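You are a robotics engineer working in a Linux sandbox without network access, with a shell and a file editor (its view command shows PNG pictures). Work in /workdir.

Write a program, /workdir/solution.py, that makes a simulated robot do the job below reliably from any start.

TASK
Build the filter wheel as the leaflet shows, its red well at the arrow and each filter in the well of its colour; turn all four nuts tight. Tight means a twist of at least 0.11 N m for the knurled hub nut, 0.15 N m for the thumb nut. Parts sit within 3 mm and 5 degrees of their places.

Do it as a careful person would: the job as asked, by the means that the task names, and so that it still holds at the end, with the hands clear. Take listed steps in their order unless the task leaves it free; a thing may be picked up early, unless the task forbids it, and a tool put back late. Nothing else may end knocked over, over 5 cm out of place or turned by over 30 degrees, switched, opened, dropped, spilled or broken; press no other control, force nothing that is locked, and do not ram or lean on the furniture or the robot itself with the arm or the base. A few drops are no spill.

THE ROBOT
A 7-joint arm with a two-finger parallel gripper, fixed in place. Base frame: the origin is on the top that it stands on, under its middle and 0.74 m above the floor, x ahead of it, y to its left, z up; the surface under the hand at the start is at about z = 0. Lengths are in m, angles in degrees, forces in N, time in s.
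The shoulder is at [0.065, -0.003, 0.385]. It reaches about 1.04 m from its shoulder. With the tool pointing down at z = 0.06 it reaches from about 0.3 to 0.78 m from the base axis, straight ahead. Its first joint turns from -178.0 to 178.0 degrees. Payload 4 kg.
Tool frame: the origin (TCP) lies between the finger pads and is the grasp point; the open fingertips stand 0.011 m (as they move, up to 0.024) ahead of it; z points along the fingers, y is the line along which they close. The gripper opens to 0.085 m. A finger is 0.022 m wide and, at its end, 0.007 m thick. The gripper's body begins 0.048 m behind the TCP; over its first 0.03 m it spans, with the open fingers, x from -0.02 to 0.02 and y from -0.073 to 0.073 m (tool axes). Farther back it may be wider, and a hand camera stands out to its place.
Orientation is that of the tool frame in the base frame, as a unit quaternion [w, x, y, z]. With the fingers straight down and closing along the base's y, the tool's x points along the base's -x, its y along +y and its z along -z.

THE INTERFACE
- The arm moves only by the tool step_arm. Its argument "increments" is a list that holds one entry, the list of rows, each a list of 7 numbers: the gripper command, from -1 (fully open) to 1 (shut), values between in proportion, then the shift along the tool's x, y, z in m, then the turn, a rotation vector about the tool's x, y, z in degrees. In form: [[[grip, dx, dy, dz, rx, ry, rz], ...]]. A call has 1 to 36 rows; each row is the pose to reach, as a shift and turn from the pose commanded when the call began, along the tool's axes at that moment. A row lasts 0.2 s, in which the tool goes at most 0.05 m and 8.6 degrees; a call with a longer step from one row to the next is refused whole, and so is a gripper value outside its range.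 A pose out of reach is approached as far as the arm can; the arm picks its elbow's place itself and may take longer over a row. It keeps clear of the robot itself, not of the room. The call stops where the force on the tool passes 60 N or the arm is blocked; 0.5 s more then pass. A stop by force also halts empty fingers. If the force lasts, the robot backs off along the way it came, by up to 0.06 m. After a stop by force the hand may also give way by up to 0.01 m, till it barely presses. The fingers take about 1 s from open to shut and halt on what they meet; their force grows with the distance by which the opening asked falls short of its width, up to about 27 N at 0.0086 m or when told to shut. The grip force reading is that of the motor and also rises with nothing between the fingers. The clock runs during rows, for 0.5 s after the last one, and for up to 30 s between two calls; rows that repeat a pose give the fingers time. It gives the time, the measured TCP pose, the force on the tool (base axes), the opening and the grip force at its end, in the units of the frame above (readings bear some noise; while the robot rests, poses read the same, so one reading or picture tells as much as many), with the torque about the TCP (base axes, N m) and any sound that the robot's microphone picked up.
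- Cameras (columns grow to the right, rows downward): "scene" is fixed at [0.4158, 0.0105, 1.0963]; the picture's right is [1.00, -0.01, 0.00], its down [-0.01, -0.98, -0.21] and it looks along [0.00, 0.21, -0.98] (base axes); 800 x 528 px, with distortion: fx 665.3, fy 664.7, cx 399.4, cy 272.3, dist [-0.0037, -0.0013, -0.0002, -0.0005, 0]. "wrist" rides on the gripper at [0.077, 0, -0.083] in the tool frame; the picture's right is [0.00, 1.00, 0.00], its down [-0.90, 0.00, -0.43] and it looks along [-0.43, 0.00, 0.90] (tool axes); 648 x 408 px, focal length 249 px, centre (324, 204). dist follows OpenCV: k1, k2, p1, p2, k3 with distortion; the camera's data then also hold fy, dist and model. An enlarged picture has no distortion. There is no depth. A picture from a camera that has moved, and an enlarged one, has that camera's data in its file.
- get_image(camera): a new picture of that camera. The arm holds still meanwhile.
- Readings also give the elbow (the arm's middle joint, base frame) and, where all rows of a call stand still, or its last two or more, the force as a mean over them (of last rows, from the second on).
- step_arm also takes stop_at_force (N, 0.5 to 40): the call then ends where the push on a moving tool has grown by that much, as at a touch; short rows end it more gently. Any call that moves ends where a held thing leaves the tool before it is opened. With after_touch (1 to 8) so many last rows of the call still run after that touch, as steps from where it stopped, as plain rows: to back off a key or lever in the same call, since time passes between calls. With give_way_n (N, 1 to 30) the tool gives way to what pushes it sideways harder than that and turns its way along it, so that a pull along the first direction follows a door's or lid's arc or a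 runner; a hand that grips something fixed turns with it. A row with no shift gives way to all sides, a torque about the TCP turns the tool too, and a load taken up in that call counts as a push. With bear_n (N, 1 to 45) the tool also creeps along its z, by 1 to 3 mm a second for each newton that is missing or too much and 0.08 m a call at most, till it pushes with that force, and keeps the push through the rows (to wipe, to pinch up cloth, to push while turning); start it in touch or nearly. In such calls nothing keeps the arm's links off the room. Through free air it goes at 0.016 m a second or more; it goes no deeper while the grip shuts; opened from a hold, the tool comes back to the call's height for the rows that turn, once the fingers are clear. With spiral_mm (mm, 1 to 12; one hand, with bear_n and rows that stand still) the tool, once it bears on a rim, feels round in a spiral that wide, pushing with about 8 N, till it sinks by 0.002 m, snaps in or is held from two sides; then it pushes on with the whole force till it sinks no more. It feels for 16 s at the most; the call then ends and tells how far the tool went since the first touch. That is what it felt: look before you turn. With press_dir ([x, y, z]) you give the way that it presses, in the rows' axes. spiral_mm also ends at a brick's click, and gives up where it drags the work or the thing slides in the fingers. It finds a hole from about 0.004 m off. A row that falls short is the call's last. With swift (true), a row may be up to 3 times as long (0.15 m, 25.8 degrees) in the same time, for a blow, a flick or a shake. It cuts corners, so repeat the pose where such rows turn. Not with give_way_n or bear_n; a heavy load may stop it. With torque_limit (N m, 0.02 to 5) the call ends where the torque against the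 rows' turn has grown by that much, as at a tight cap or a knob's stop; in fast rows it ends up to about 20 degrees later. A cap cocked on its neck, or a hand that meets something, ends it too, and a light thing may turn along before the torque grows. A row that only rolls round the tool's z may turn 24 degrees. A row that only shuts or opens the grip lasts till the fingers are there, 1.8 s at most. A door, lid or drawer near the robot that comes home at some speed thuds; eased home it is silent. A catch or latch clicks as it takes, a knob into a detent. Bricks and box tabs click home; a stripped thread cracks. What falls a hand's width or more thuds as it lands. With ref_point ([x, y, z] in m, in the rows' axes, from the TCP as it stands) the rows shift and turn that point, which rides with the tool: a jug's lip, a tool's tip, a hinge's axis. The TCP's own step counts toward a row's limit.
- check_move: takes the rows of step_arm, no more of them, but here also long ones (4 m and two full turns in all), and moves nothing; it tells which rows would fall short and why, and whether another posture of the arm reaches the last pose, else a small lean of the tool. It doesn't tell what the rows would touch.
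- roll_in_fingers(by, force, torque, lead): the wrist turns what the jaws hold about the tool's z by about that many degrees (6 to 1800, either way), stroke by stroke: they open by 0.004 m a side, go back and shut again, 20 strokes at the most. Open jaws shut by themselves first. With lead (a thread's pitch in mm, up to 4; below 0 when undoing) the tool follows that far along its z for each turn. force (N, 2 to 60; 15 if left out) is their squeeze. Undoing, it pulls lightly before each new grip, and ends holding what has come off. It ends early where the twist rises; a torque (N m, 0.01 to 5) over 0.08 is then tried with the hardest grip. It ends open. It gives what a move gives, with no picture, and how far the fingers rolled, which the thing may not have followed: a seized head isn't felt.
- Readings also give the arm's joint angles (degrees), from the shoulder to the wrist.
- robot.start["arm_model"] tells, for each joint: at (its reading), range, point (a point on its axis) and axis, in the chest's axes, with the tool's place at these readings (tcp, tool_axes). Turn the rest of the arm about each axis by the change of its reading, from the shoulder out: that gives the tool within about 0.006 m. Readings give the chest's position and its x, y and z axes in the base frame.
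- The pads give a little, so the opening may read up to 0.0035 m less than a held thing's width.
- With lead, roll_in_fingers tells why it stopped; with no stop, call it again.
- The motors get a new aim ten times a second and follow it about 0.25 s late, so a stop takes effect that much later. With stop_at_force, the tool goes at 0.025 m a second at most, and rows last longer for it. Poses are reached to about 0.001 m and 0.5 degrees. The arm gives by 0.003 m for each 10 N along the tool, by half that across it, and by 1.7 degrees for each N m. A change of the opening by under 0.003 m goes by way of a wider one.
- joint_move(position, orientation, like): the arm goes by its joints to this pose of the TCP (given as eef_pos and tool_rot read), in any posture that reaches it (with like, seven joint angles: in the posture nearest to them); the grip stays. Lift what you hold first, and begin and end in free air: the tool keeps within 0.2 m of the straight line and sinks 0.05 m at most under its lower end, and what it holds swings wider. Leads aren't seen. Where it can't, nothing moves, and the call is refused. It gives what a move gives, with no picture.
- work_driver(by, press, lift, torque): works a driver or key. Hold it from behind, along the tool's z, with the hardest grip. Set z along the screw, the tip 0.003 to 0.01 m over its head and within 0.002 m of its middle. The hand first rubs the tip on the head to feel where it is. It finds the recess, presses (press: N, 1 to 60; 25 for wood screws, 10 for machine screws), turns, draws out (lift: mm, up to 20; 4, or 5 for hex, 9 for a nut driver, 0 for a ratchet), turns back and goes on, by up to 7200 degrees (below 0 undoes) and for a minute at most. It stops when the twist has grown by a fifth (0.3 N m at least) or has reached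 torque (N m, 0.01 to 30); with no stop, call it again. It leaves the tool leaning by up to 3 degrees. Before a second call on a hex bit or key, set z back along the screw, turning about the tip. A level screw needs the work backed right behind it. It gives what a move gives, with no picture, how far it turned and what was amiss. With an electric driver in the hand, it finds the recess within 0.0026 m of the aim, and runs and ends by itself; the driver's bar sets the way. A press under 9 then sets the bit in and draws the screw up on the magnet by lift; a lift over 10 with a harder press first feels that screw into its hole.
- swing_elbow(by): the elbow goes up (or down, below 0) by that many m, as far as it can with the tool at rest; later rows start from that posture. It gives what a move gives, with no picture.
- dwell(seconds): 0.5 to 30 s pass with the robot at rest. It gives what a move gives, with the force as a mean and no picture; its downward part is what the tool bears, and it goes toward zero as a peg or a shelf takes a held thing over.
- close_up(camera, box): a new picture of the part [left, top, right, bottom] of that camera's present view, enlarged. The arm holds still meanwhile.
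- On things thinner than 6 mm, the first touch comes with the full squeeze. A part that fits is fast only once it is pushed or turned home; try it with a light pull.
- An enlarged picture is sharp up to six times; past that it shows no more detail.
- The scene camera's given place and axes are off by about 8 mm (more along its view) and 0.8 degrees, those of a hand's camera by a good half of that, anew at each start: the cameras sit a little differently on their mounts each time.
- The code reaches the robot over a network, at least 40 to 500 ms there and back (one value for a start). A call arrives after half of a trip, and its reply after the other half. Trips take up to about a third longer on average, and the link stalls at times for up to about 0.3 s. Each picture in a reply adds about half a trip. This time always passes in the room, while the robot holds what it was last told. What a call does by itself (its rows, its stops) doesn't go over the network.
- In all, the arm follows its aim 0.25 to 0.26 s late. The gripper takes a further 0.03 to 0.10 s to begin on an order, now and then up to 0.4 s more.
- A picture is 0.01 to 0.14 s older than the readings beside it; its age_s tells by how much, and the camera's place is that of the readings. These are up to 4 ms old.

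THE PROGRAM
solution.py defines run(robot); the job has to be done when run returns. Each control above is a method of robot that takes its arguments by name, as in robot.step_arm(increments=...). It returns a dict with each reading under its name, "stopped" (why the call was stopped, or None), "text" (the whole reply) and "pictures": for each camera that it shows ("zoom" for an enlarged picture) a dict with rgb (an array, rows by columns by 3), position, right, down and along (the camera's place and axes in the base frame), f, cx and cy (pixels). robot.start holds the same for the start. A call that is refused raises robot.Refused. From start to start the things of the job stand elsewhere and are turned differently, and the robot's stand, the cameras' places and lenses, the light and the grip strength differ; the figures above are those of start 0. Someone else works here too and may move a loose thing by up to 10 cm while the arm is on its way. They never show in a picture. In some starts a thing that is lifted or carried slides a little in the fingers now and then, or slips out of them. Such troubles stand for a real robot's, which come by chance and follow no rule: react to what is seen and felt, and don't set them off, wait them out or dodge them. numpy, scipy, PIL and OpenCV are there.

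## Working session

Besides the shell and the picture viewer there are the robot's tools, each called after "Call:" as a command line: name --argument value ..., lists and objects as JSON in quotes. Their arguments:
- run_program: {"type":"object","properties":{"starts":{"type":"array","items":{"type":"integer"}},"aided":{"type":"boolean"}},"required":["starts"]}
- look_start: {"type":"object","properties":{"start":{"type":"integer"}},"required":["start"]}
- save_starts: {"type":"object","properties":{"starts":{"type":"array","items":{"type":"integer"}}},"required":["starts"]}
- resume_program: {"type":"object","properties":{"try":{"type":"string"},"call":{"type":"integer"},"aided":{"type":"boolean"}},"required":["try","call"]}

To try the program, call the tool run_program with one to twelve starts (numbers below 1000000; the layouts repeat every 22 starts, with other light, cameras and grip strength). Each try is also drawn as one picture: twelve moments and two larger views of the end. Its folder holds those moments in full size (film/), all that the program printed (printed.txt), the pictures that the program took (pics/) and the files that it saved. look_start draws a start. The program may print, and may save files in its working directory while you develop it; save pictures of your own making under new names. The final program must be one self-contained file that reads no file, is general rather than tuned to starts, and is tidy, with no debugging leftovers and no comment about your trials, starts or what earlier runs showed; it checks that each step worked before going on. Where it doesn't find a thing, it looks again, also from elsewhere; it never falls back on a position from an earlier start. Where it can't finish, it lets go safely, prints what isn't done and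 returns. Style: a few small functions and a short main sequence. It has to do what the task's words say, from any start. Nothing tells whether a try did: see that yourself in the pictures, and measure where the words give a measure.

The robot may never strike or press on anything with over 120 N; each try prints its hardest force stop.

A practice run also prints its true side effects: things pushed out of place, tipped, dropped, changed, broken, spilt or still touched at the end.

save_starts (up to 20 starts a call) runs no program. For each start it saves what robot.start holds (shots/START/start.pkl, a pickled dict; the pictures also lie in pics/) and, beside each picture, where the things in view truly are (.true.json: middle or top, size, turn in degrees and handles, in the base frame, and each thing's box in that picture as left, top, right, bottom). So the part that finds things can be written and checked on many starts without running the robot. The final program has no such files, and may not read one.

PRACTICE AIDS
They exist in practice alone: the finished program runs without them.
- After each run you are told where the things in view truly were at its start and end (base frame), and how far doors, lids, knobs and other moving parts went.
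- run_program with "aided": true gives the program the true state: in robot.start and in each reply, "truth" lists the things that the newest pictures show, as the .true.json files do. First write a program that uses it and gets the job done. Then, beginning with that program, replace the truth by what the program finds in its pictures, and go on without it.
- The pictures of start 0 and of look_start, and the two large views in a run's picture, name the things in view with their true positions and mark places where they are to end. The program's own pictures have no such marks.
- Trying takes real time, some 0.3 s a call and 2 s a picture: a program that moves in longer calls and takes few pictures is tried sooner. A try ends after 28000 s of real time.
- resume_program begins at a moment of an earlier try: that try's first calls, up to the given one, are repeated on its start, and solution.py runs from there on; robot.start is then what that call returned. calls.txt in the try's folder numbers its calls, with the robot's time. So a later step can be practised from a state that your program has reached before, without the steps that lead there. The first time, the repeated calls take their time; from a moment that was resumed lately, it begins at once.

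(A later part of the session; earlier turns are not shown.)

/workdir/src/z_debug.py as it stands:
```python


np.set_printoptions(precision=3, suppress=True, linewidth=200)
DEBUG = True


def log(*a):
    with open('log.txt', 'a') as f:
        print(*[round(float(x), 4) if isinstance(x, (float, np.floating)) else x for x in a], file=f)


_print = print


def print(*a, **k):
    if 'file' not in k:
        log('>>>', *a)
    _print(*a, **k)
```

Call:
run_program --starts '[0,2,13,15]'

```text
start 0: the program ran to its end; ended at 1705 s after 782 calls; force stops 0; side effects: none; picture: runs/011_start0/film.png
truly, at the start (base frame, m): wheel base middle [0.351, 0.292, 0.035], turned 0.0 degrees; bronze bush middle [0.396, 0.098, 0.006], turned 77.0 degrees; filter wheel middle [0.125, 0.329, 0.009], turned 4.0 degrees; filter cell middle [0.489, 0.107, 0.008], turned 105.0 degrees; filter cell middle [0.552, 0.216, 0.008], turned -50.0 degrees; filter cell middle [0.744, 0.238, 0.008], turned 36.0 degrees; filter cell middle [0.716, 0.291, 0.008], turned -67.0 degrees; filter cell middle [0.424, 0.148, 0.008], turned 88.0 degrees; filter cell middle [0.496, 0.182, 0.008], turned 69.0 degrees; clamp disc middle [-0.009, 0.285, 0.007], turned -31.0 degrees; spacer sleeve middle [0.05, 0.584, 0.019], turned -62.0 degrees; spacer sleeve middle [0.165, 0.235, 0.019], turned -149.0 degrees; spacer sleeve middle [0.024, 0.428, 0.019], turned 128.0 degrees; wheel cover middle [0.558, 0.407, 0.009], turned -4.0 degrees; knurled hub nut middle [0.318, 0.461, 0.006], turned -104.0 degrees; thumb nut middle [0.518, 0.279, 0.007], turned 18.0 degrees
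truly, at the end (base frame, m): wheel base middle [0.35, 0.292, 0.035], turned -1.0 degrees; filter wheel middle [0.35, 0.29, 0.037], turned -1.0 degrees; filter cell middle [0.35, 0.246, 0.039], turned -179.0 degrees; filter cell middle [0.388, 0.267, 0.039], turned -106.0 degrees; filter cell middle [0.388, 0.311, 0.039], turned 46.0 degrees; filter cell middle [0.351, 0.334, 0.039], turned -2.0 degrees; filter cell middle [0.312, 0.313, 0.039], turned 35.0 degrees; filter cell middle [0.312, 0.269, 0.039], turned 77.0 degrees; clamp disc middle [0.35, 0.29, 0.053], turned -91.0 degrees; spacer sleeve middle [0.424, 0.234, 0.034], turned 121.0 degrees; spacer sleeve middle [0.275, 0.236, 0.034], turned -164.0 degrees; spacer sleeve middle [0.351, 0.369, 0.034], turned 112.0 degrees; wheel cover middle [0.35, 0.3, 0.062], turned 0.0 degrees; knurled hub nut middle [0.35, 0.29, 0.066], turned -111.0 degrees; thumb nut middle [0.351, 0.368, 0.064], turned 5.0 degrees; thumb nut middle [0.275, 0.236, 0.064], turned 92.0 degrees
yellow cell: it does not go in 199.8 [0.389 0.269 0.118] 0.0275
spacer: it slid in the fingers 654.7 [0.278 0.238 0.124] 0.0157
spacer: it slid in the fingers 681.1 [0.276 0.236 0.121] 0.0153
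spacer: it slid in the fingers 708.2 [0.276 0.236 0.123] 0.0156
spacer: it slid in the fingers 735.5 [0.276 0.235 0.122] 0.0157
spacer: it slid in the fingers 763.1 [0.276 0.234 0.124] 0.016
spacer: it slid in the fingers 833.0 [0.426 0.234 0.122] 0.015
spacer: it slid in the fingers 862.1 [0.426 0.235 0.123] 0.0148
cover: it slid in the fingers 927.7 [0.351 0.29  0.108] 0.0426
cover: it slid in the fingers 955.2 [0.35  0.29  0.108] 0.0425
cover: it slid in the fingers 983.4 [0.35  0.29  0.109] 0.042
cover: it slid in the fingers 1011.1 [0.35  0.29  0.108] 0.0415
The filter wheel is built.

start 2: the program ran to its end; ended at 170 s after 94 calls; force stops 0; side effects: none; picture: runs/011_start2/film.png
truly, at the start (base frame, m): wheel base middle [0.449, 0.003, 0.035], turned -46.0 degrees; bronze bush middle [0.14, 0.016, 0.006], turned 17.0 degrees; filter wheel middle [0.256, 0.174, 0.009], turned -122.0 degrees; filter cell middle [0.478, -0.203, 0.008], turned 19.0 degrees; filter cell middle [0.357, 0.115, 0.008], turned -117.0 degrees; filter cell middle [0.462, -0.336, 0.008], turned -18.0 degrees; filter cell middle [0.542, -0.237, 0.008], turned -141.0 degrees; filter cell middle [0.538, -0.357, 0.008], turned 156.0 degrees; filter cell middle [0.421, -0.181, 0.008], turned 168.0 degrees; clamp disc middle [0.095, 0.263, 0.007], turned -165.0 degrees; spacer sleeve middle [0.283, -0.141, 0.019], turned 161.0 degrees; spacer sleeve middle [0.533, 0.149, 0.019], turned 33.0 degrees; spacer sleeve middle [0.372, 0.31, 0.019], turned -95.0 degrees; wheel cover middle [0.663, -0.091, 0.009], turned -48.0 degrees; knurled hub nut middle [0.51, -0.146, 0.006], turned 23.0 degrees; thumb nut middle [0.657, -0.283, 0.007], turned 173.0 degrees
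truly, at the end (base frame, m): wheel base middle [0.449, 0.003, 0.035], turned -46.0 degrees; filter wheel middle [0.256, 0.174, 0.009], turned -122.0 degrees; filter cell middle [0.478, -0.203, 0.008], turned 19.0 degrees; filter cell middle [0.357, 0.115, 0.008], turned -117.0 degrees; filter cell middle [0.462, -0.336, 0.008], turned -18.0 degrees; filter cell middle [0.542, -0.237, 0.008], turned -141.0 degrees; filter cell middle [0.538, -0.357, 0.008], turned 156.0 degrees; filter cell middle [0.421, -0.181, 0.008], turned 168.0 degrees; clamp disc middle [0.095, 0.263, 0.007], turned -165.0 degrees; spacer sleeve middle [0.283, -0.141, 0.019], turned 161.0 degrees; spacer sleeve middle [0.533, 0.149, 0.019], turned 33.0 degrees; spacer sleeve middle [0.372, 0.31, 0.019], turned -95.0 degrees; wheel cover middle [0.663, -0.091, 0.009], turned -48.0 degrees; knurled hub nut middle [0.51, -0.146, 0.006], turned 23.0 degrees; thumb nut middle [0.657, -0.283, 0.007], turned 173.0 degrees; thumb nut middle [0.645, -0.412, 0.007], turned 106.0 degrees
bush: the fingers missed it 65.7 [0.147 0.015 0.029] 0.0001
Stopped at the bush: it is nowhere to be found. Not done: bush, wheel, green cell, yellow cell, red cell, white cell, purple cell, blue cell, disc, hub nut, spacer, spacer, spacer, cover, thumb nut, thumb nut, thumb nut

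start 13: the program ran to its end; ended at 1621 s after 693 calls; force stops 0; side effects: none; picture: runs/011_start13/film.png
truly, at the start (base frame, m): wheel base middle [0.4, 0.301, 0.035], turned 1.0 degrees; bronze bush middle [0.448, 0.164, 0.006], turned 11.0 degrees; filter wheel middle [0.171, 0.336, 0.009], turned -90.0 degrees; filter cell middle [0.882, 0.44, 0.008], turned 44.0 degrees; filter cell middle [0.395, 0.454, 0.008], turned -19.0 degrees; filter cell middle [0.786, 0.194, 0.008], turned 151.0 degrees; filter cell middle [0.695, 0.195, 0.008], turned -176.0 degrees; filter cell middle [0.811, 0.258, 0.008], turned -87.0 degrees; filter cell middle [0.664, 0.08, 0.008], turned -139.0 degrees; clamp disc middle [0.264, 0.074, 0.007], turned 10.0 degrees; spacer sleeve middle [0.154, 0.471, 0.019], turned -153.0 degrees; spacer sleeve middle [0.068, 0.363, 0.019], turned -142.0 degrees; spacer sleeve middle [0.192, 0.502, 0.019], turned -139.0 degrees; wheel cover middle [0.621, 0.35, 0.009], turned -107.0 degrees; knurled hub nut middle [0.283, 0.157, 0.006], turned -105.0 degrees; thumb nut middle [0.493, 0.14, 0.007], turned -132.0 degrees
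truly, at the end (base frame, m): wheel base middle [0.4, 0.301, 0.035], turned 1.0 degrees; filter wheel middle [0.4, 0.3, 0.037], turned 2.0 degrees; filter cell middle [0.401, 0.256, 0.039], turned 137.0 degrees; filter cell middle [0.438, 0.279, 0.039], turned -102.0 degrees; filter cell middle [0.437, 0.323, 0.039], turned 169.0 degrees; filter cell middle [0.399, 0.344, 0.039], turned -102.0 degrees; filter cell middle [0.361, 0.32, 0.039], turned -133.0 degrees; filter cell middle [0.363, 0.277, 0.039], turned -114.0 degrees; clamp disc middle [0.4, 0.3, 0.053], turned 32.0 degrees; spacer sleeve middle [0.325, 0.243, 0.034], turned 17.0 degrees; spacer sleeve middle [0.475, 0.246, 0.034], turned 94.0 degrees; spacer sleeve middle [0.398, 0.378, 0.034], turned -105.0 degrees; wheel cover middle [0.399, 0.311, 0.062], turned 1.0 degrees; knurled hub nut middle [0.4, 0.3, 0.066], turned -96.0 degrees; thumb nut middle [0.476, 0.246, 0.064], turned -149.0 degrees; thumb nut middle [0.326, 0.243, 0.064], turned 81.0 degrees
bush: it slid in the fingers 63.5 [0.399 0.3   0.104] 0.0214
spacer: it slid in the fingers 660.5 [0.396 0.378 0.125] 0.0147
spacer: it slid in the fingers 688.6 [0.398 0.378 0.123] 0.0159
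spacer: it slid in the fingers 750.7 [0.328 0.244 0.122] 0.0159
spacer: it slid in the fingers 780.9 [0.327 0.244 0.121] 0.0155
spacer: it slid in the fingers 844.2 [0.475 0.246 0.123] 0.0161
cover: it slid in the fingers 914.0 [0.399 0.301 0.107] 0.0413
cover: it slid in the fingers 944.9 [0.399 0.299 0.109] 0.0409
The filter wheel is built.

start 15: the program crashed; ended at 1541 s after 755 calls; force stops 0; side effects: none; picture: runs/011_start15/film.png
truly, at the start (base frame, m): wheel base middle [0.421, 0.007, 0.035], turned -41.0 degrees; bronze bush middle [0.535, -0.134, 0.006], turned 35.0 degrees; filter wheel middle [0.255, 0.149, 0.009], turned -29.0 degrees; filter cell middle [0.33, -0.226, 0.008], turned 168.0 degrees; filter cell middle [0.596, 0.032, 0.008], turned 10.0 degrees; filter cell middle [0.368, -0.145, 0.008], turned 6.0 degrees; filter cell middle [0.637, -0.409, 0.008], turned -42.0 degrees; filter cell middle [0.64, -0.263, 0.008], turned -21.0 degrees; filter cell middle [0.46, -0.302, 0.008], turned -21.0 degrees; clamp disc middle [0.146, 0.246, 0.007], turned -66.0 degrees; spacer sleeve middle [0.36, 0.347, 0.019], turned -120.0 degrees; spacer sleeve middle [0.318, 0.339, 0.019], turned -52.0 degrees; wheel cover middle [0.663, -0.097, 0.009], turned -43.0 degrees; knurled hub nut middle [0.289, -0.054, 0.006], turned 160.0 degrees; thumb nut middle [0.465, -0.15, 0.007], turned -60.0 degrees; thumb nut middle [0.75, -0.271, 0.007], turned -78.0 degrees
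truly, at the end (base frame, m): wheel base middle [0.421, 0.007, 0.035], turned -41.0 degrees; filter wheel middle [0.42, 0.006, 0.037], turned -39.0 degrees; filter cell middle [0.392, -0.029, 0.039], turned -100.0 degrees; filter cell middle [0.436, -0.035, 0.039], turned -60.0 degrees; filter cell middle [0.463, -0.001, 0.039], turned 21.0 degrees; filter cell middle [0.447, 0.039, 0.039], turned 42.0 degrees; filter cell middle [0.404, 0.046, 0.039], turned -66.0 degrees; filter cell middle [0.376, 0.012, 0.039], turned 36.0 degrees; clamp disc middle [0.42, 0.005, 0.053], turned -137.0 degrees; spacer sleeve middle [0.471, 0.065, 0.034], turned -112.0 degrees; spacer sleeve middle [0.327, 0.012, 0.034], turned -117.0 degrees; spacer sleeve middle [0.441, -0.085, 0.035], turned 171.0 degrees; wheel cover middle [0.426, 0.014, 0.062], turned -41.0 degrees; knurled hub nut middle [0.42, 0.006, 0.066], turned 148.0 degrees; thumb nut middle [0.47, 0.065, 0.064], turned -52.0 degrees; thumb nut middle [0.75, -0.271, 0.007], turned -78.0 degrees
yellow cell: it does not go in 265.5 [ 0.435 -0.036  0.118] 0.0275
white cell: the fingers missed it 368.3 [ 0.46  -0.301  0.032] 0.0279
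spacer: it slid in the fingers 773.7 [0.471 0.066 0.122] 0.0149
spacer: it slid in the fingers 905.8 [ 0.441 -0.086  0.124] 0.015
spacer: it slid in the fingers 935.2 [ 0.441 -0.087  0.123] 0.0148
spacer: it slid in the fingers 963.7 [ 0.441 -0.085  0.123] 0.0147
spacer: it slid in the fingers 991.3 [ 0.441 -0.084  0.121] 0.0149
spacer: it slid in the fingers 1019.8 [ 0.441 -0.087  0.123] 0.0149
cover: it slid in the fingers 1081.2 [0.419 0.007 0.108] 0.0426
Traceback (most recent call last):
  File "solution.py", line 1213, in run
    carry_out(arm, table, steps[0])
    ~~~~~~~~~^^^^^^^^^^^^^^^^^^^^^^
  File "solution.py", line 1195, in carry_out
    put_in(arm, table, step)
    ~~~~~~^^^^^^^^^^^^^^^^^^
  File "solution.py", line 1174, in put_in
    arm.move(arm.pose.at_height(0.14))
    ~~~~~~~~^^^^^^^^^^^^^^^^^^^^^^^^^^
  File "solution.py", line 612, in move
    stopped = self.play(poses + poses[-1:])
  File "solution.py", line 604, in play
    reply = self.note(self.robot.step_arm(increments=self.rows(poses[first:first + 36]), **options))
                      ~~~~~~~~~~~~~~~~~~~^^^^^^^^^^^^^^^^^^^^^^^^^^^^^^^^^^^^^^^^^^^^^^^^^^^^^^^^^^
Refused: row 1 steps farther than a row can; nothing moved
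```

```bash
cd /workdir/runs; grep -v settle 011_start0/log.txt | sed 's/  */ /g' | cut -c1-150 | awk '/located cell yellow/&&!f{f=1} f&&n++<32'; echo; grep -v settle 011_start2/log.txt | sed 's/  */ /g'| cut -c1-150 | head -12; echo; grep -h -E "seated" 011_*/log.txt | sed 's/  */ /g' | sort | awk '{printf "%s; ", substr($0,9)}'; echo; grep -h roll 011_start0/log.txt | cut -c1-120| head -7
```

```text
located cell yellow [-0.287 -4.557 -0.158] [0.552 0.216 0.158] 0.8207 0.825
picked [ 0.537 23.646 0.032 0. 0. ] err [-0.336 -0.269 0.436] width 0.0275
 in hand [-0.228 0.31 -0.708] 0.8375 [-0.4 0.4 0. ] 0.7547 0.0275
 base [-0.277 0.032 0.077] [52.698 45.302]
 wheel -0.5 0.8017
 in hand [-0.574 0.093 -1.459] 0.9125 [-0.4 0. 0. ] 0.7089 0.0275
 NO TOUCH 0.0296 [-0.6, 0.7, 4.3]
 base [ 0.05 -0.346 0.001] [53.698 44.302]
 wheel -1.5 0.8869
 in hand [-0.423 0.267 -1.761] 0.9 [-0.4 0.4 0. ] 0.6387 0.0275
 touch 4.9018 [0.0, 0.2, 0.9]
 spiral ['chest position: [-0.0001, 0.0001, 0.3849]', 'chest axes: [[1.0, 0.0, 0.0], [0.0, 1.0, 0.0], [0.0, 0.0, 1.0]]', 'stopped in row 3: it sank an
 NO TOUCH 0.0287 [-0.6, -0.1, 4.1]
 base [0.165 0.149 0.017] [53.948 46.052]
 wheel 0.25 0.7634
 in hand [-0.272 0.344 -5.242] 0.925 [ 0. 0.4 -4. ] 0.7243 0.0275
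 NO TOUCH 0.0288 [1.5, -2.1, 4.9]
>>> yellow cell: it does not go in 199.8 [0.389 0.269 0.118] 0.0275
set down [ 0.33 23.165 0.033 0. 0. ] True [0.364 0.131 0. ]
located cell yellow [ 0.833 0.51 -0.227] [0.363 0.13 0.025] 0.8415 0.9125
picked [ 0.33 23.253 0.032 0. 0. ] err [-0.781 -0.005 0.636] width 0.0279
 in hand [ 0.507 0.171 -1.074] 0.9125 [0.4 0. 0. ] 0.8323 0.0279
 base [-0.066 -0.219 -0.004] [53.559 44.441]
 wheel -0.75 0.7932
 in hand [ 0.161 0.049 -1.579] 0.925 [0.4 0. 0. ] 0.7258 0.0279
 touch -1.1992 [0.2, 0.1, 0.3]
 seated yellow cell 0.7013 [-0.286 -1.095] 0.0
located cell red [-3.197 -3.901 -0.009] [0.489 0.107 0.009] 0.7548 0.975
picked [ 0.442 13.961 0.032 0. 0. ] err [0.995 0.675 0.336] width 0.028
 in hand [-0.019 0.054 -0.523] 0.8875 [0. 0. 0.] 0.8761 0.028
 base [ 0.322 0.264 -0.019] [37.052 61.948]
 wheel -1.25 0.8973

calibration [ 1.061 1.556 -10.067 1.892 1.257 2.184] [ 0.448 0.002 -45.243] -0.001 0.9378 5
located bush orange [-12.229 1.817 3.259] [ 0.139 0.015 -3.259] 0.8653 1.0
picked [ 0.089 10.021 0.029 -9.112 -32. ] err [-0.635 -0.115 -0.417] width 0.0001
>>> bush: the fingers missed it 65.7 [0.147 0.015 0.029] 0.0001
NOT THERE Thing(kind='bush', pose=array([ 0.139, 0.015, -3.259]), colour='orange', score=0.8653470277786255)
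NOT THERE Thing(kind='bush', pose=array([0.219, 0.145, 0. ]), colour='yellow', score=0.495971143245697)
SEARCH [0.216 0.142 0. ]
SEARCH None
SEARCH [0.305 0.173 0. ]
SEARCH [0.161 0.282 0. ]
NOT THERE Thing(kind='bush', pose=array([0.36 , 0.113, 0. ]), colour='yellow', score=0.608809232711792)
NOT THERE Thing(kind='bush', pose=array([0.351, 0.132, 0. ]), colour='yellow', score=0.3508117198944092)

blue cell 0.8204 [ 0.01 -1.2 ] 0.0; blue cell 0.8302 [-0.73 1.479] 0.0; blue cell 0.8559 [0.807 0.386] 0.0; bush 0.4829 [-0.016 -0.8 ] 0.0; bush 0.4845 [0.848 0.286] 0.0; bush 0.5249 [ 0.3 -0.264] 0.0; cover 0.5379 [-1.417 -0.269] -0.5; cover 0.5394 [-0.246 0.509] 0.0; cover 0.5938 [-1.224 0.762] 0.5; disc 0.6461 [0.263 0.301] 0.0; disc 0.6977 [ 0.4 -0.006] 0.0; disc 0.7794 [-0.284 0.281] 0.0; green cell 0.6853 [-0.402 -0.692] 0.0; green cell 0.7243 [0.497 1.718] 0.0; green cell 0.7405 [ 0.475 -0.758] 0.0; hub nut 0.6175 [-0.884 -0.138] 0.0; hub nut 0.6653 [-0.016 -0.4 ] 0.0; hub nut 0.7145 [0.235 0.324] 0.0; purple cell 0.7125 [ 0.999 -0.775] 0.0; purple cell 0.746 [ 1.085 -0.319] 0.0; purple cell 0.7902 [0.145 0.547] 0.0; red cell 0.795 [0.42 1.193] 0.0; red cell 0.8322 [0.801 0.398] 0.0; red cell 0.8496 [0.609 0.519] 0.0; spacer 0.4295 [ 0.072 -0.561] 0.0; spacer 0.4579 [0. 0.] 0.0; spacer 0.4602 [ 0.796 -0.409] 0.0; spacer 0.464 [0.808 0.384] 0.0; spacer 0.4747 [0.092 0.389] 0.0; spacer 0.5157 [0.8 0.002] 0.0; spacer 0.5287 [ 0.428 -0.369] 0.0; spacer 0.5347 [0.605 0.523] 0.0; spacer 0.55 [ 0.322 -0.237] 0.0; thumb nut 0.6035 [-0.755 0.48 ] 0.0; thumb nut 0.6666 [-1.117 0.182] 0.0; thumb nut 0.721 [0.067 0.394] 0.0; thumb nut 0.7299 [-0.876 -0.18 ] 0.0; thumb nut 0.7645 [-0.992 -0.785] 0.0; thumb nut 0.7713 [-0.324 -0.235] 0.0; thumb nut 0.785 [-0.114 0.384] 0.0; wheel 0.8476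 [-0.209 0.772] 0.0; wheel 0.8897 [0.381 0.122] -1.5; wheel 0.931 [ 0.111 -0.384] -0.5; white cell 0.7707 [1.099 0.267] 0.0; white cell 0.7806 [0.748 0.491] 0.0; white cell 0.8335 [ 0.859 -0.248] 0.0; yellow cell 0.6725 [-0.864 -0.924] 0.0; yellow cell 0.698 [-0.378 0.132] 0.0; yellow cell 0.7013 [-0.286 -1.095] 0.0; 
  roll 940.0 None [0.35 0.29 0.09] []
  roll 900.0 None [0.35  0.29  0.088] []
  roll 310.0 the twist at the wrist rose to the torque asked for [0.35  0.29  0.087] []
  roll 930.0 None [0.351 0.368 0.089] []
  roll 900.0 None [0.352 0.368 0.087] []
  roll 335.0 the twist at the wrist rose to the torque asked for [0.351 0.368 0.086] []
  roll 950.0 None [0.274 0.236 0.09 ] []
```

```bash
cd /workdir/runs; grep -h -E "located (spacer|cover)|in hand|touch|>>>" 011_start13/log.txt | sed 's/  */ /g' | cut -c1-110 | awk '/located spacer/&&!f{f=1} f&&n++<48'; grep -h settle 011_start13/log.txt | head -24 | sed 's/  */ /g; s/settle//' | tr '\n' ' '
```

```text
located spacer white [-1.13 -6.352 0.411] [ 0.192 0.502 -0.411] 0.5351 0.7375
 in hand [ -0.076 0.014 -10.68 ] 0.7625 [ 0. 0. -12.] 0.2833 0.0147
 in hand [ 1.189 -0.351 8.491] 0.7625 [ 1.2 -0.4 8. ] 0.3807 0.0147
>>> spacer: it slid in the fingers 660.5 [0.396 0.378 0.125] 0.0147
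located spacer white [ 0.261 -0.01 5.987] [ 0.153 0.472 -5.987] 0.5101 0.85
 in hand [ 0.378 -0.112 7.592] 0.7625 [0.4 0. 8. ] 0.3221 0.0159
 in hand [-1.691 -0.486 12.583] 0.8625 [-1.6 -0.4 12. ] 0.347 0.0159
>>> spacer: it slid in the fingers 688.6 [0.398 0.378 0.123] 0.0159
located spacer white [-0.282 -0.567 30.722] [0.408 0.453 5.901] 0.6213 0.925
 in hand [-2.053 -0.139 13.555] 0.95 [-2. 0. 12.] 0.3402 0.0156
 in hand [-1.734 -0.12 12.635] 0.8875 [-1.6 0. 12. ] 0.352 0.0156
 touch 0.1995 [0.7, 0.8, 0.0]
located spacer white [ 1.032 -0.413 -4.011] [0.315 0.444 4.011] 0.5658 0.8
 in hand [-2.024 -0.367 12.694] 0.9 [-2. -0.4 12. ] 0.3712 0.0159
 in hand [-0.721 0.082 -8.327] 0.7125 [-0.8 0. -8. ] 0.325 0.0159
>>> spacer: it slid in the fingers 750.7 [0.328 0.244 0.122] 0.0159
located spacer white [ 0.094 0.231 -46.876] [ 0.25 0.269 -4.806] 0.605 0.9125
 in hand [-0.416 -0.785 -8.328] 0.775 [-0.4 -0.8 -8. ] 0.3445 0.0155
 in hand [-2.014 -0.228 12.307] 0.825 [-2. -0.4 12. ] 0.3141 0.0155
>>> spacer: it slid in the fingers 780.9 [0.327 0.244 0.121] 0.0155
located spacer white [ -0.095 0.2 -101.086] [0.381 0.163 7.355] 0.6441 0.8375
 in hand [ 0.063 -0.664 -9.172] 0.8125 [ 0. -0.8 -8. ] 0.3139 0.0156
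 in hand [ 0.412 -0.667 -3.447] 0.9 [ 0.4 -0.8 -4. ] 0.3035 0.0156
 touch 0.5018 [0.0, -0.2, -0.1]
located spacer white [ 1.045 -0.671 -0.563] [0.067 0.364 0.563] 0.407 0.7375
 in hand [ 0.519 -0.427 8.138] 0.7625 [ 0.4 -0.4 8. ] 0.3169 0.0161
 in hand [-1.618 0.132 12.514] 0.8375 [-1.6 0. 12. ] 0.3148 0.0161
>>> spacer: it slid in the fingers 844.2 [0.475 0.246 0.123] 0.0161
located spacer white [ -0.014 0.105 -60.719] [ 0.559 0.209 -5.099] 0.6595 0.875
 in hand [ 0.399 -0.49 4.802] 0.6375 [ 0. -0.8 8. ] 0.3182 0.0159
 in hand [ 0.013 0.105 -1.145] 0.7875 [0. 0. 0.] 0.3654 0.0159
 touch 0.3007 [-0.2, 0.6, -0.2]
located cover black [-9.139 3.296 5.226] [ 0.611 0.353 -112.226] 0.4841 0.5125
 in hand [ 0.108 -0.057 -3.38 ] 0.5312 [ 0. 0.4 -4. ] 0.3377 0.0413
 in hand [-3.404 0.134 8.21 ] 0.475 [-3.2 0.4 8. ] 0.347 0.0413
>>> cover: it slid in the fingers 914.0 [0.399 0.301 0.107] 0.0413
located cover black [ 0.536 -0.032 -6.414] [ 0.601 0.259 -82.787] 0.6085 0.5875
 in hand [-0.426 0.131 -0.866] 0.6562 [-0.8 0.4 0. ] 0.4266 0.0412
 in hand [ 0.728 -0.157 -0.849] 0.6687 [0. 0.4 0. ] 0.4339 0.0409
>>> cover: it slid in the fingers 944.9 [0.399 0.299 0.109] 0.0409
located cover black [-0.188 -0.507 -0.119] [ 0.602 0.258 -82.531] 0.5273 0.5875
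 in hand [-0.147 -0.086 -0.801] 0.6062 [-1.2 0.4 0. ] 0.4649 0.0407
 in hand [-0.317 -0.583 -0.666] 0.6438 [-0.8 -0.4 0. ] 0.4272 0.0407
 touch -0.302 [0.5, -0.3, -1.4]
 in hand [-0.207 -0.192 1.197] 0.95 [0. 0. 0.] 0.4611 0.0225
 in hand [-0.255 0.051 0.914] 0.9375 [0. 0. 4.] 0.4251 0.0225
 touch -0.203 [-1.8, 0.2, -0.3]
 in hand [-0.103 0.242 1.339] 0.9375 [-0.4 0. 0. ] 0.4668 0.0221
  [ 0.211 -0.138 -0.2 ]   [-0.155 0.101 0.2 ]   [ 2.208 -0.319 0.901]   [-0.092 0.381 -0.499]   [-0.692 -0.519 0.301]   [ 0.808 -0.219 0.501]   [0.699 0.556 1.1 ]   [-0.101 0.056 -0.1 ]   [ 0.456 0.707 -0.298]   [0.956 0.107 0.502]   [ 0.956 0.107 -0.698]   [ 0.056 -0.093 0.402]   [-0.337 -0.634 -0.401]   [ 0.263 0.266 -0.801]   [0.263 0.066 0.399]   [ 0.854 -0.855 -0.299]   [ 0.254 -0.155 -0.399]   [-0.779 -0.445 0.202]   [-0.279 1.755 -0.998]   [-0.379 -0.945 1.102]   [ 0.721 -0.445 -0.198]   [ 0.735 -0.251 0.201]   [ 0.635 -0.351 0.201]   [ 0.435 1.349 -0.999] 
```

```bash
cd /workdir; wc -l src/*.py; cat build.sh; cat src/a_model.py
```

```text
  121 src/a_model.py
  338 src/b_vision.py
  203 src/c_arm.py
  189 src/d_table.py
  370 src/e_task.py
   18 src/z_debug.py
 1239 total
cd /workdir; cat src/[a-e]_*.py src/z_debug.py > solution.py; python3 -m py_compile solution.py
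"""Builds the filter wheel model: finds the parts, stacks them as the leaflet shows, tightens the nuts.

Lengths are in metres and angles in degrees unless a name says otherwise.
"""
import copy
from dataclasses import dataclass

import cv2
import numpy as np
from scipy import ndimage
from scipy.optimize import least_squares
from scipy.spatial.transform import Rotation

MM = 0.001
UP = np.array([0.0, 0.0, 1.0])


# ------------------------------------------------------------------ the kit

@dataclass(frozen=True)
class Kind:
    """Shape of a kind of part, in mm."""
    radius: float       # of its footprint
    height: float
    rings: tuple        # (radius, height) of the round edges seen from above
    face: tuple         # (radius, height) at which its colour shows
    colours: tuple
    grip: tuple         # width between the pads, and height of the fingertips over its foot


CELL_COLOURS = ('green', 'yellow', 'red', 'white', 'purple', 'blue')
KINDS = {
    'bush': Kind(11, 12, ((10.7, 12), (7.0, 12)), (9, 12), ('orange', 'yellow'), (22, 3)),
    'wheel': Kind(64, 18, ((64, 9), (12.8, 18)), (24, 9), ('black',), (26, 11)),
    'cell': Kind(14, 15, ((13.8, 15), (11.2, 15)), (12.5, 15), CELL_COLOURS, (28, 8)),
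    'disc': Kind(33, 13, ((33, 3), (12.6, 13), (6.5, 13)), (9.5, 13), ('white',), (25.5, 5)),
    'hub nut': Kind(13, 12, ((12.6, 12), (3.7, 12)), (9, 12), ('red',), (26, 3)),
    'spacer': Kind(8, 37.4, ((7.7, 37.4), (3.8, 37.4)), (6, 37.4), ('white',), (16, 22)),
    'cover': Kind(21, 18, ((21, 18), (16, 18)), (18.5, 18), ('black',), (42, 6.5)),
    'thumb nut': Kind(11.5, 13, ((11.2, 13), (3.7, 13)), (9, 13), ('yellow', 'orange', 'white'), (23, 4)),
}

KEYED = ('wheel', 'cover')     # the parts whose yaw matters

# The base's frame has its origin under the spindle, and the arrow on its -y axis.
BASE_TOP = 16 * MM
BASE_HALF = np.array([94.55, 93.1]) * MM
BASE_MIDDLE = np.array([0, 1.6, 0]) * MM
SENSOR = np.array([0, -43.9, 16.9]) * MM
POSTS = np.array([[0, 78, 0], [-75, -55, 0], [75, -55, 0]]) * MM
WELL_ANGLES = {'red': -90, 'yellow': -30, 'green': 30, 'blue': 90, 'purple': 150, 'white': 210}
WELL_CIRCLE = 44 * MM
WHEEL_SEAT = 28 * MM
COVER_MIDDLE, COVER_HALF = np.array([0, 9, 0]) * MM, np.array([88, 79]) * MM
BOARD_WIDTH, BOARD_LENGTH, BOARD_LEAN = 0.412, 0.296, 30.7


# ------------------------------------------------------------------ geometry

def wrap(angle):
    return (angle + 180) % 360 - 180


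def unit(angle):
    """Level unit vectors at these headings."""
    a = np.radians(angle)
    return np.stack([np.cos(a), np.sin(a), 0 * a], -1)


def bearing(vector):
    return np.degrees(np.arctan2(vector[1], vector[0]))


def apart(a, b):
    """Distance on the table."""
    return np.linalg.norm(np.asarray(a)[..., :2] - np.asarray(b)[..., :2], axis=-1)


def turned(vectors, yaw):
    yaw = np.asarray(yaw, float)[..., None] if np.ndim(yaw) else yaw
    v = np.asarray(vectors, float)
    return v[..., :1] * unit(yaw) + v[..., 1:2] * unit(yaw + 90) + v[..., 2:] * UP


def placed(points, pose):
    """Points of a thing's own frame at the pose (x, y, yaw), or at each of many poses."""
    pose = np.asarray(pose, float)
    origin = pose * [1, 1, 0]
    return turned(points, pose[..., 2]) + (origin[:, None] if pose.ndim > 1 else origin)


def ring(centre, radius, count=40):
    """A level circle as an edge: its points and its direction at each."""
    angles = np.arange(count) * 360 / count
    return np.stack([np.asarray(centre) + radius * unit(angles), unit(angles + 90)])


def line(a, b, count=24):
    a, b = np.asarray(a, float), np.asarray(b, float)
    return np.stack([np.linspace(a, b, count), np.tile((b - a) / np.linalg.norm(b - a), (count, 1))])


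def joined(edges):
    return np.concatenate(list(edges), 1)


def edges_at(edges, pose):
    return placed(edges[0], pose), turned(edges[1], np.asarray(pose)[..., 2])


def best_of(score, *ranges):
    """Grid search: the best combination of values from the ranges, and its score."""
    grid = np.stack(np.meshgrid(*ranges, indexing='ij'), -1).reshape(-1, len(ranges))
    scores = np.concatenate([score(chunk) for chunk in np.array_split(grid, len(grid) // 2000 + 1)])
    return grid[np.argmax(scores)], scores.max()


def span(middle, half, step):
    count = round(half / step)
    return middle + step * np.arange(-count, count + 1)
```

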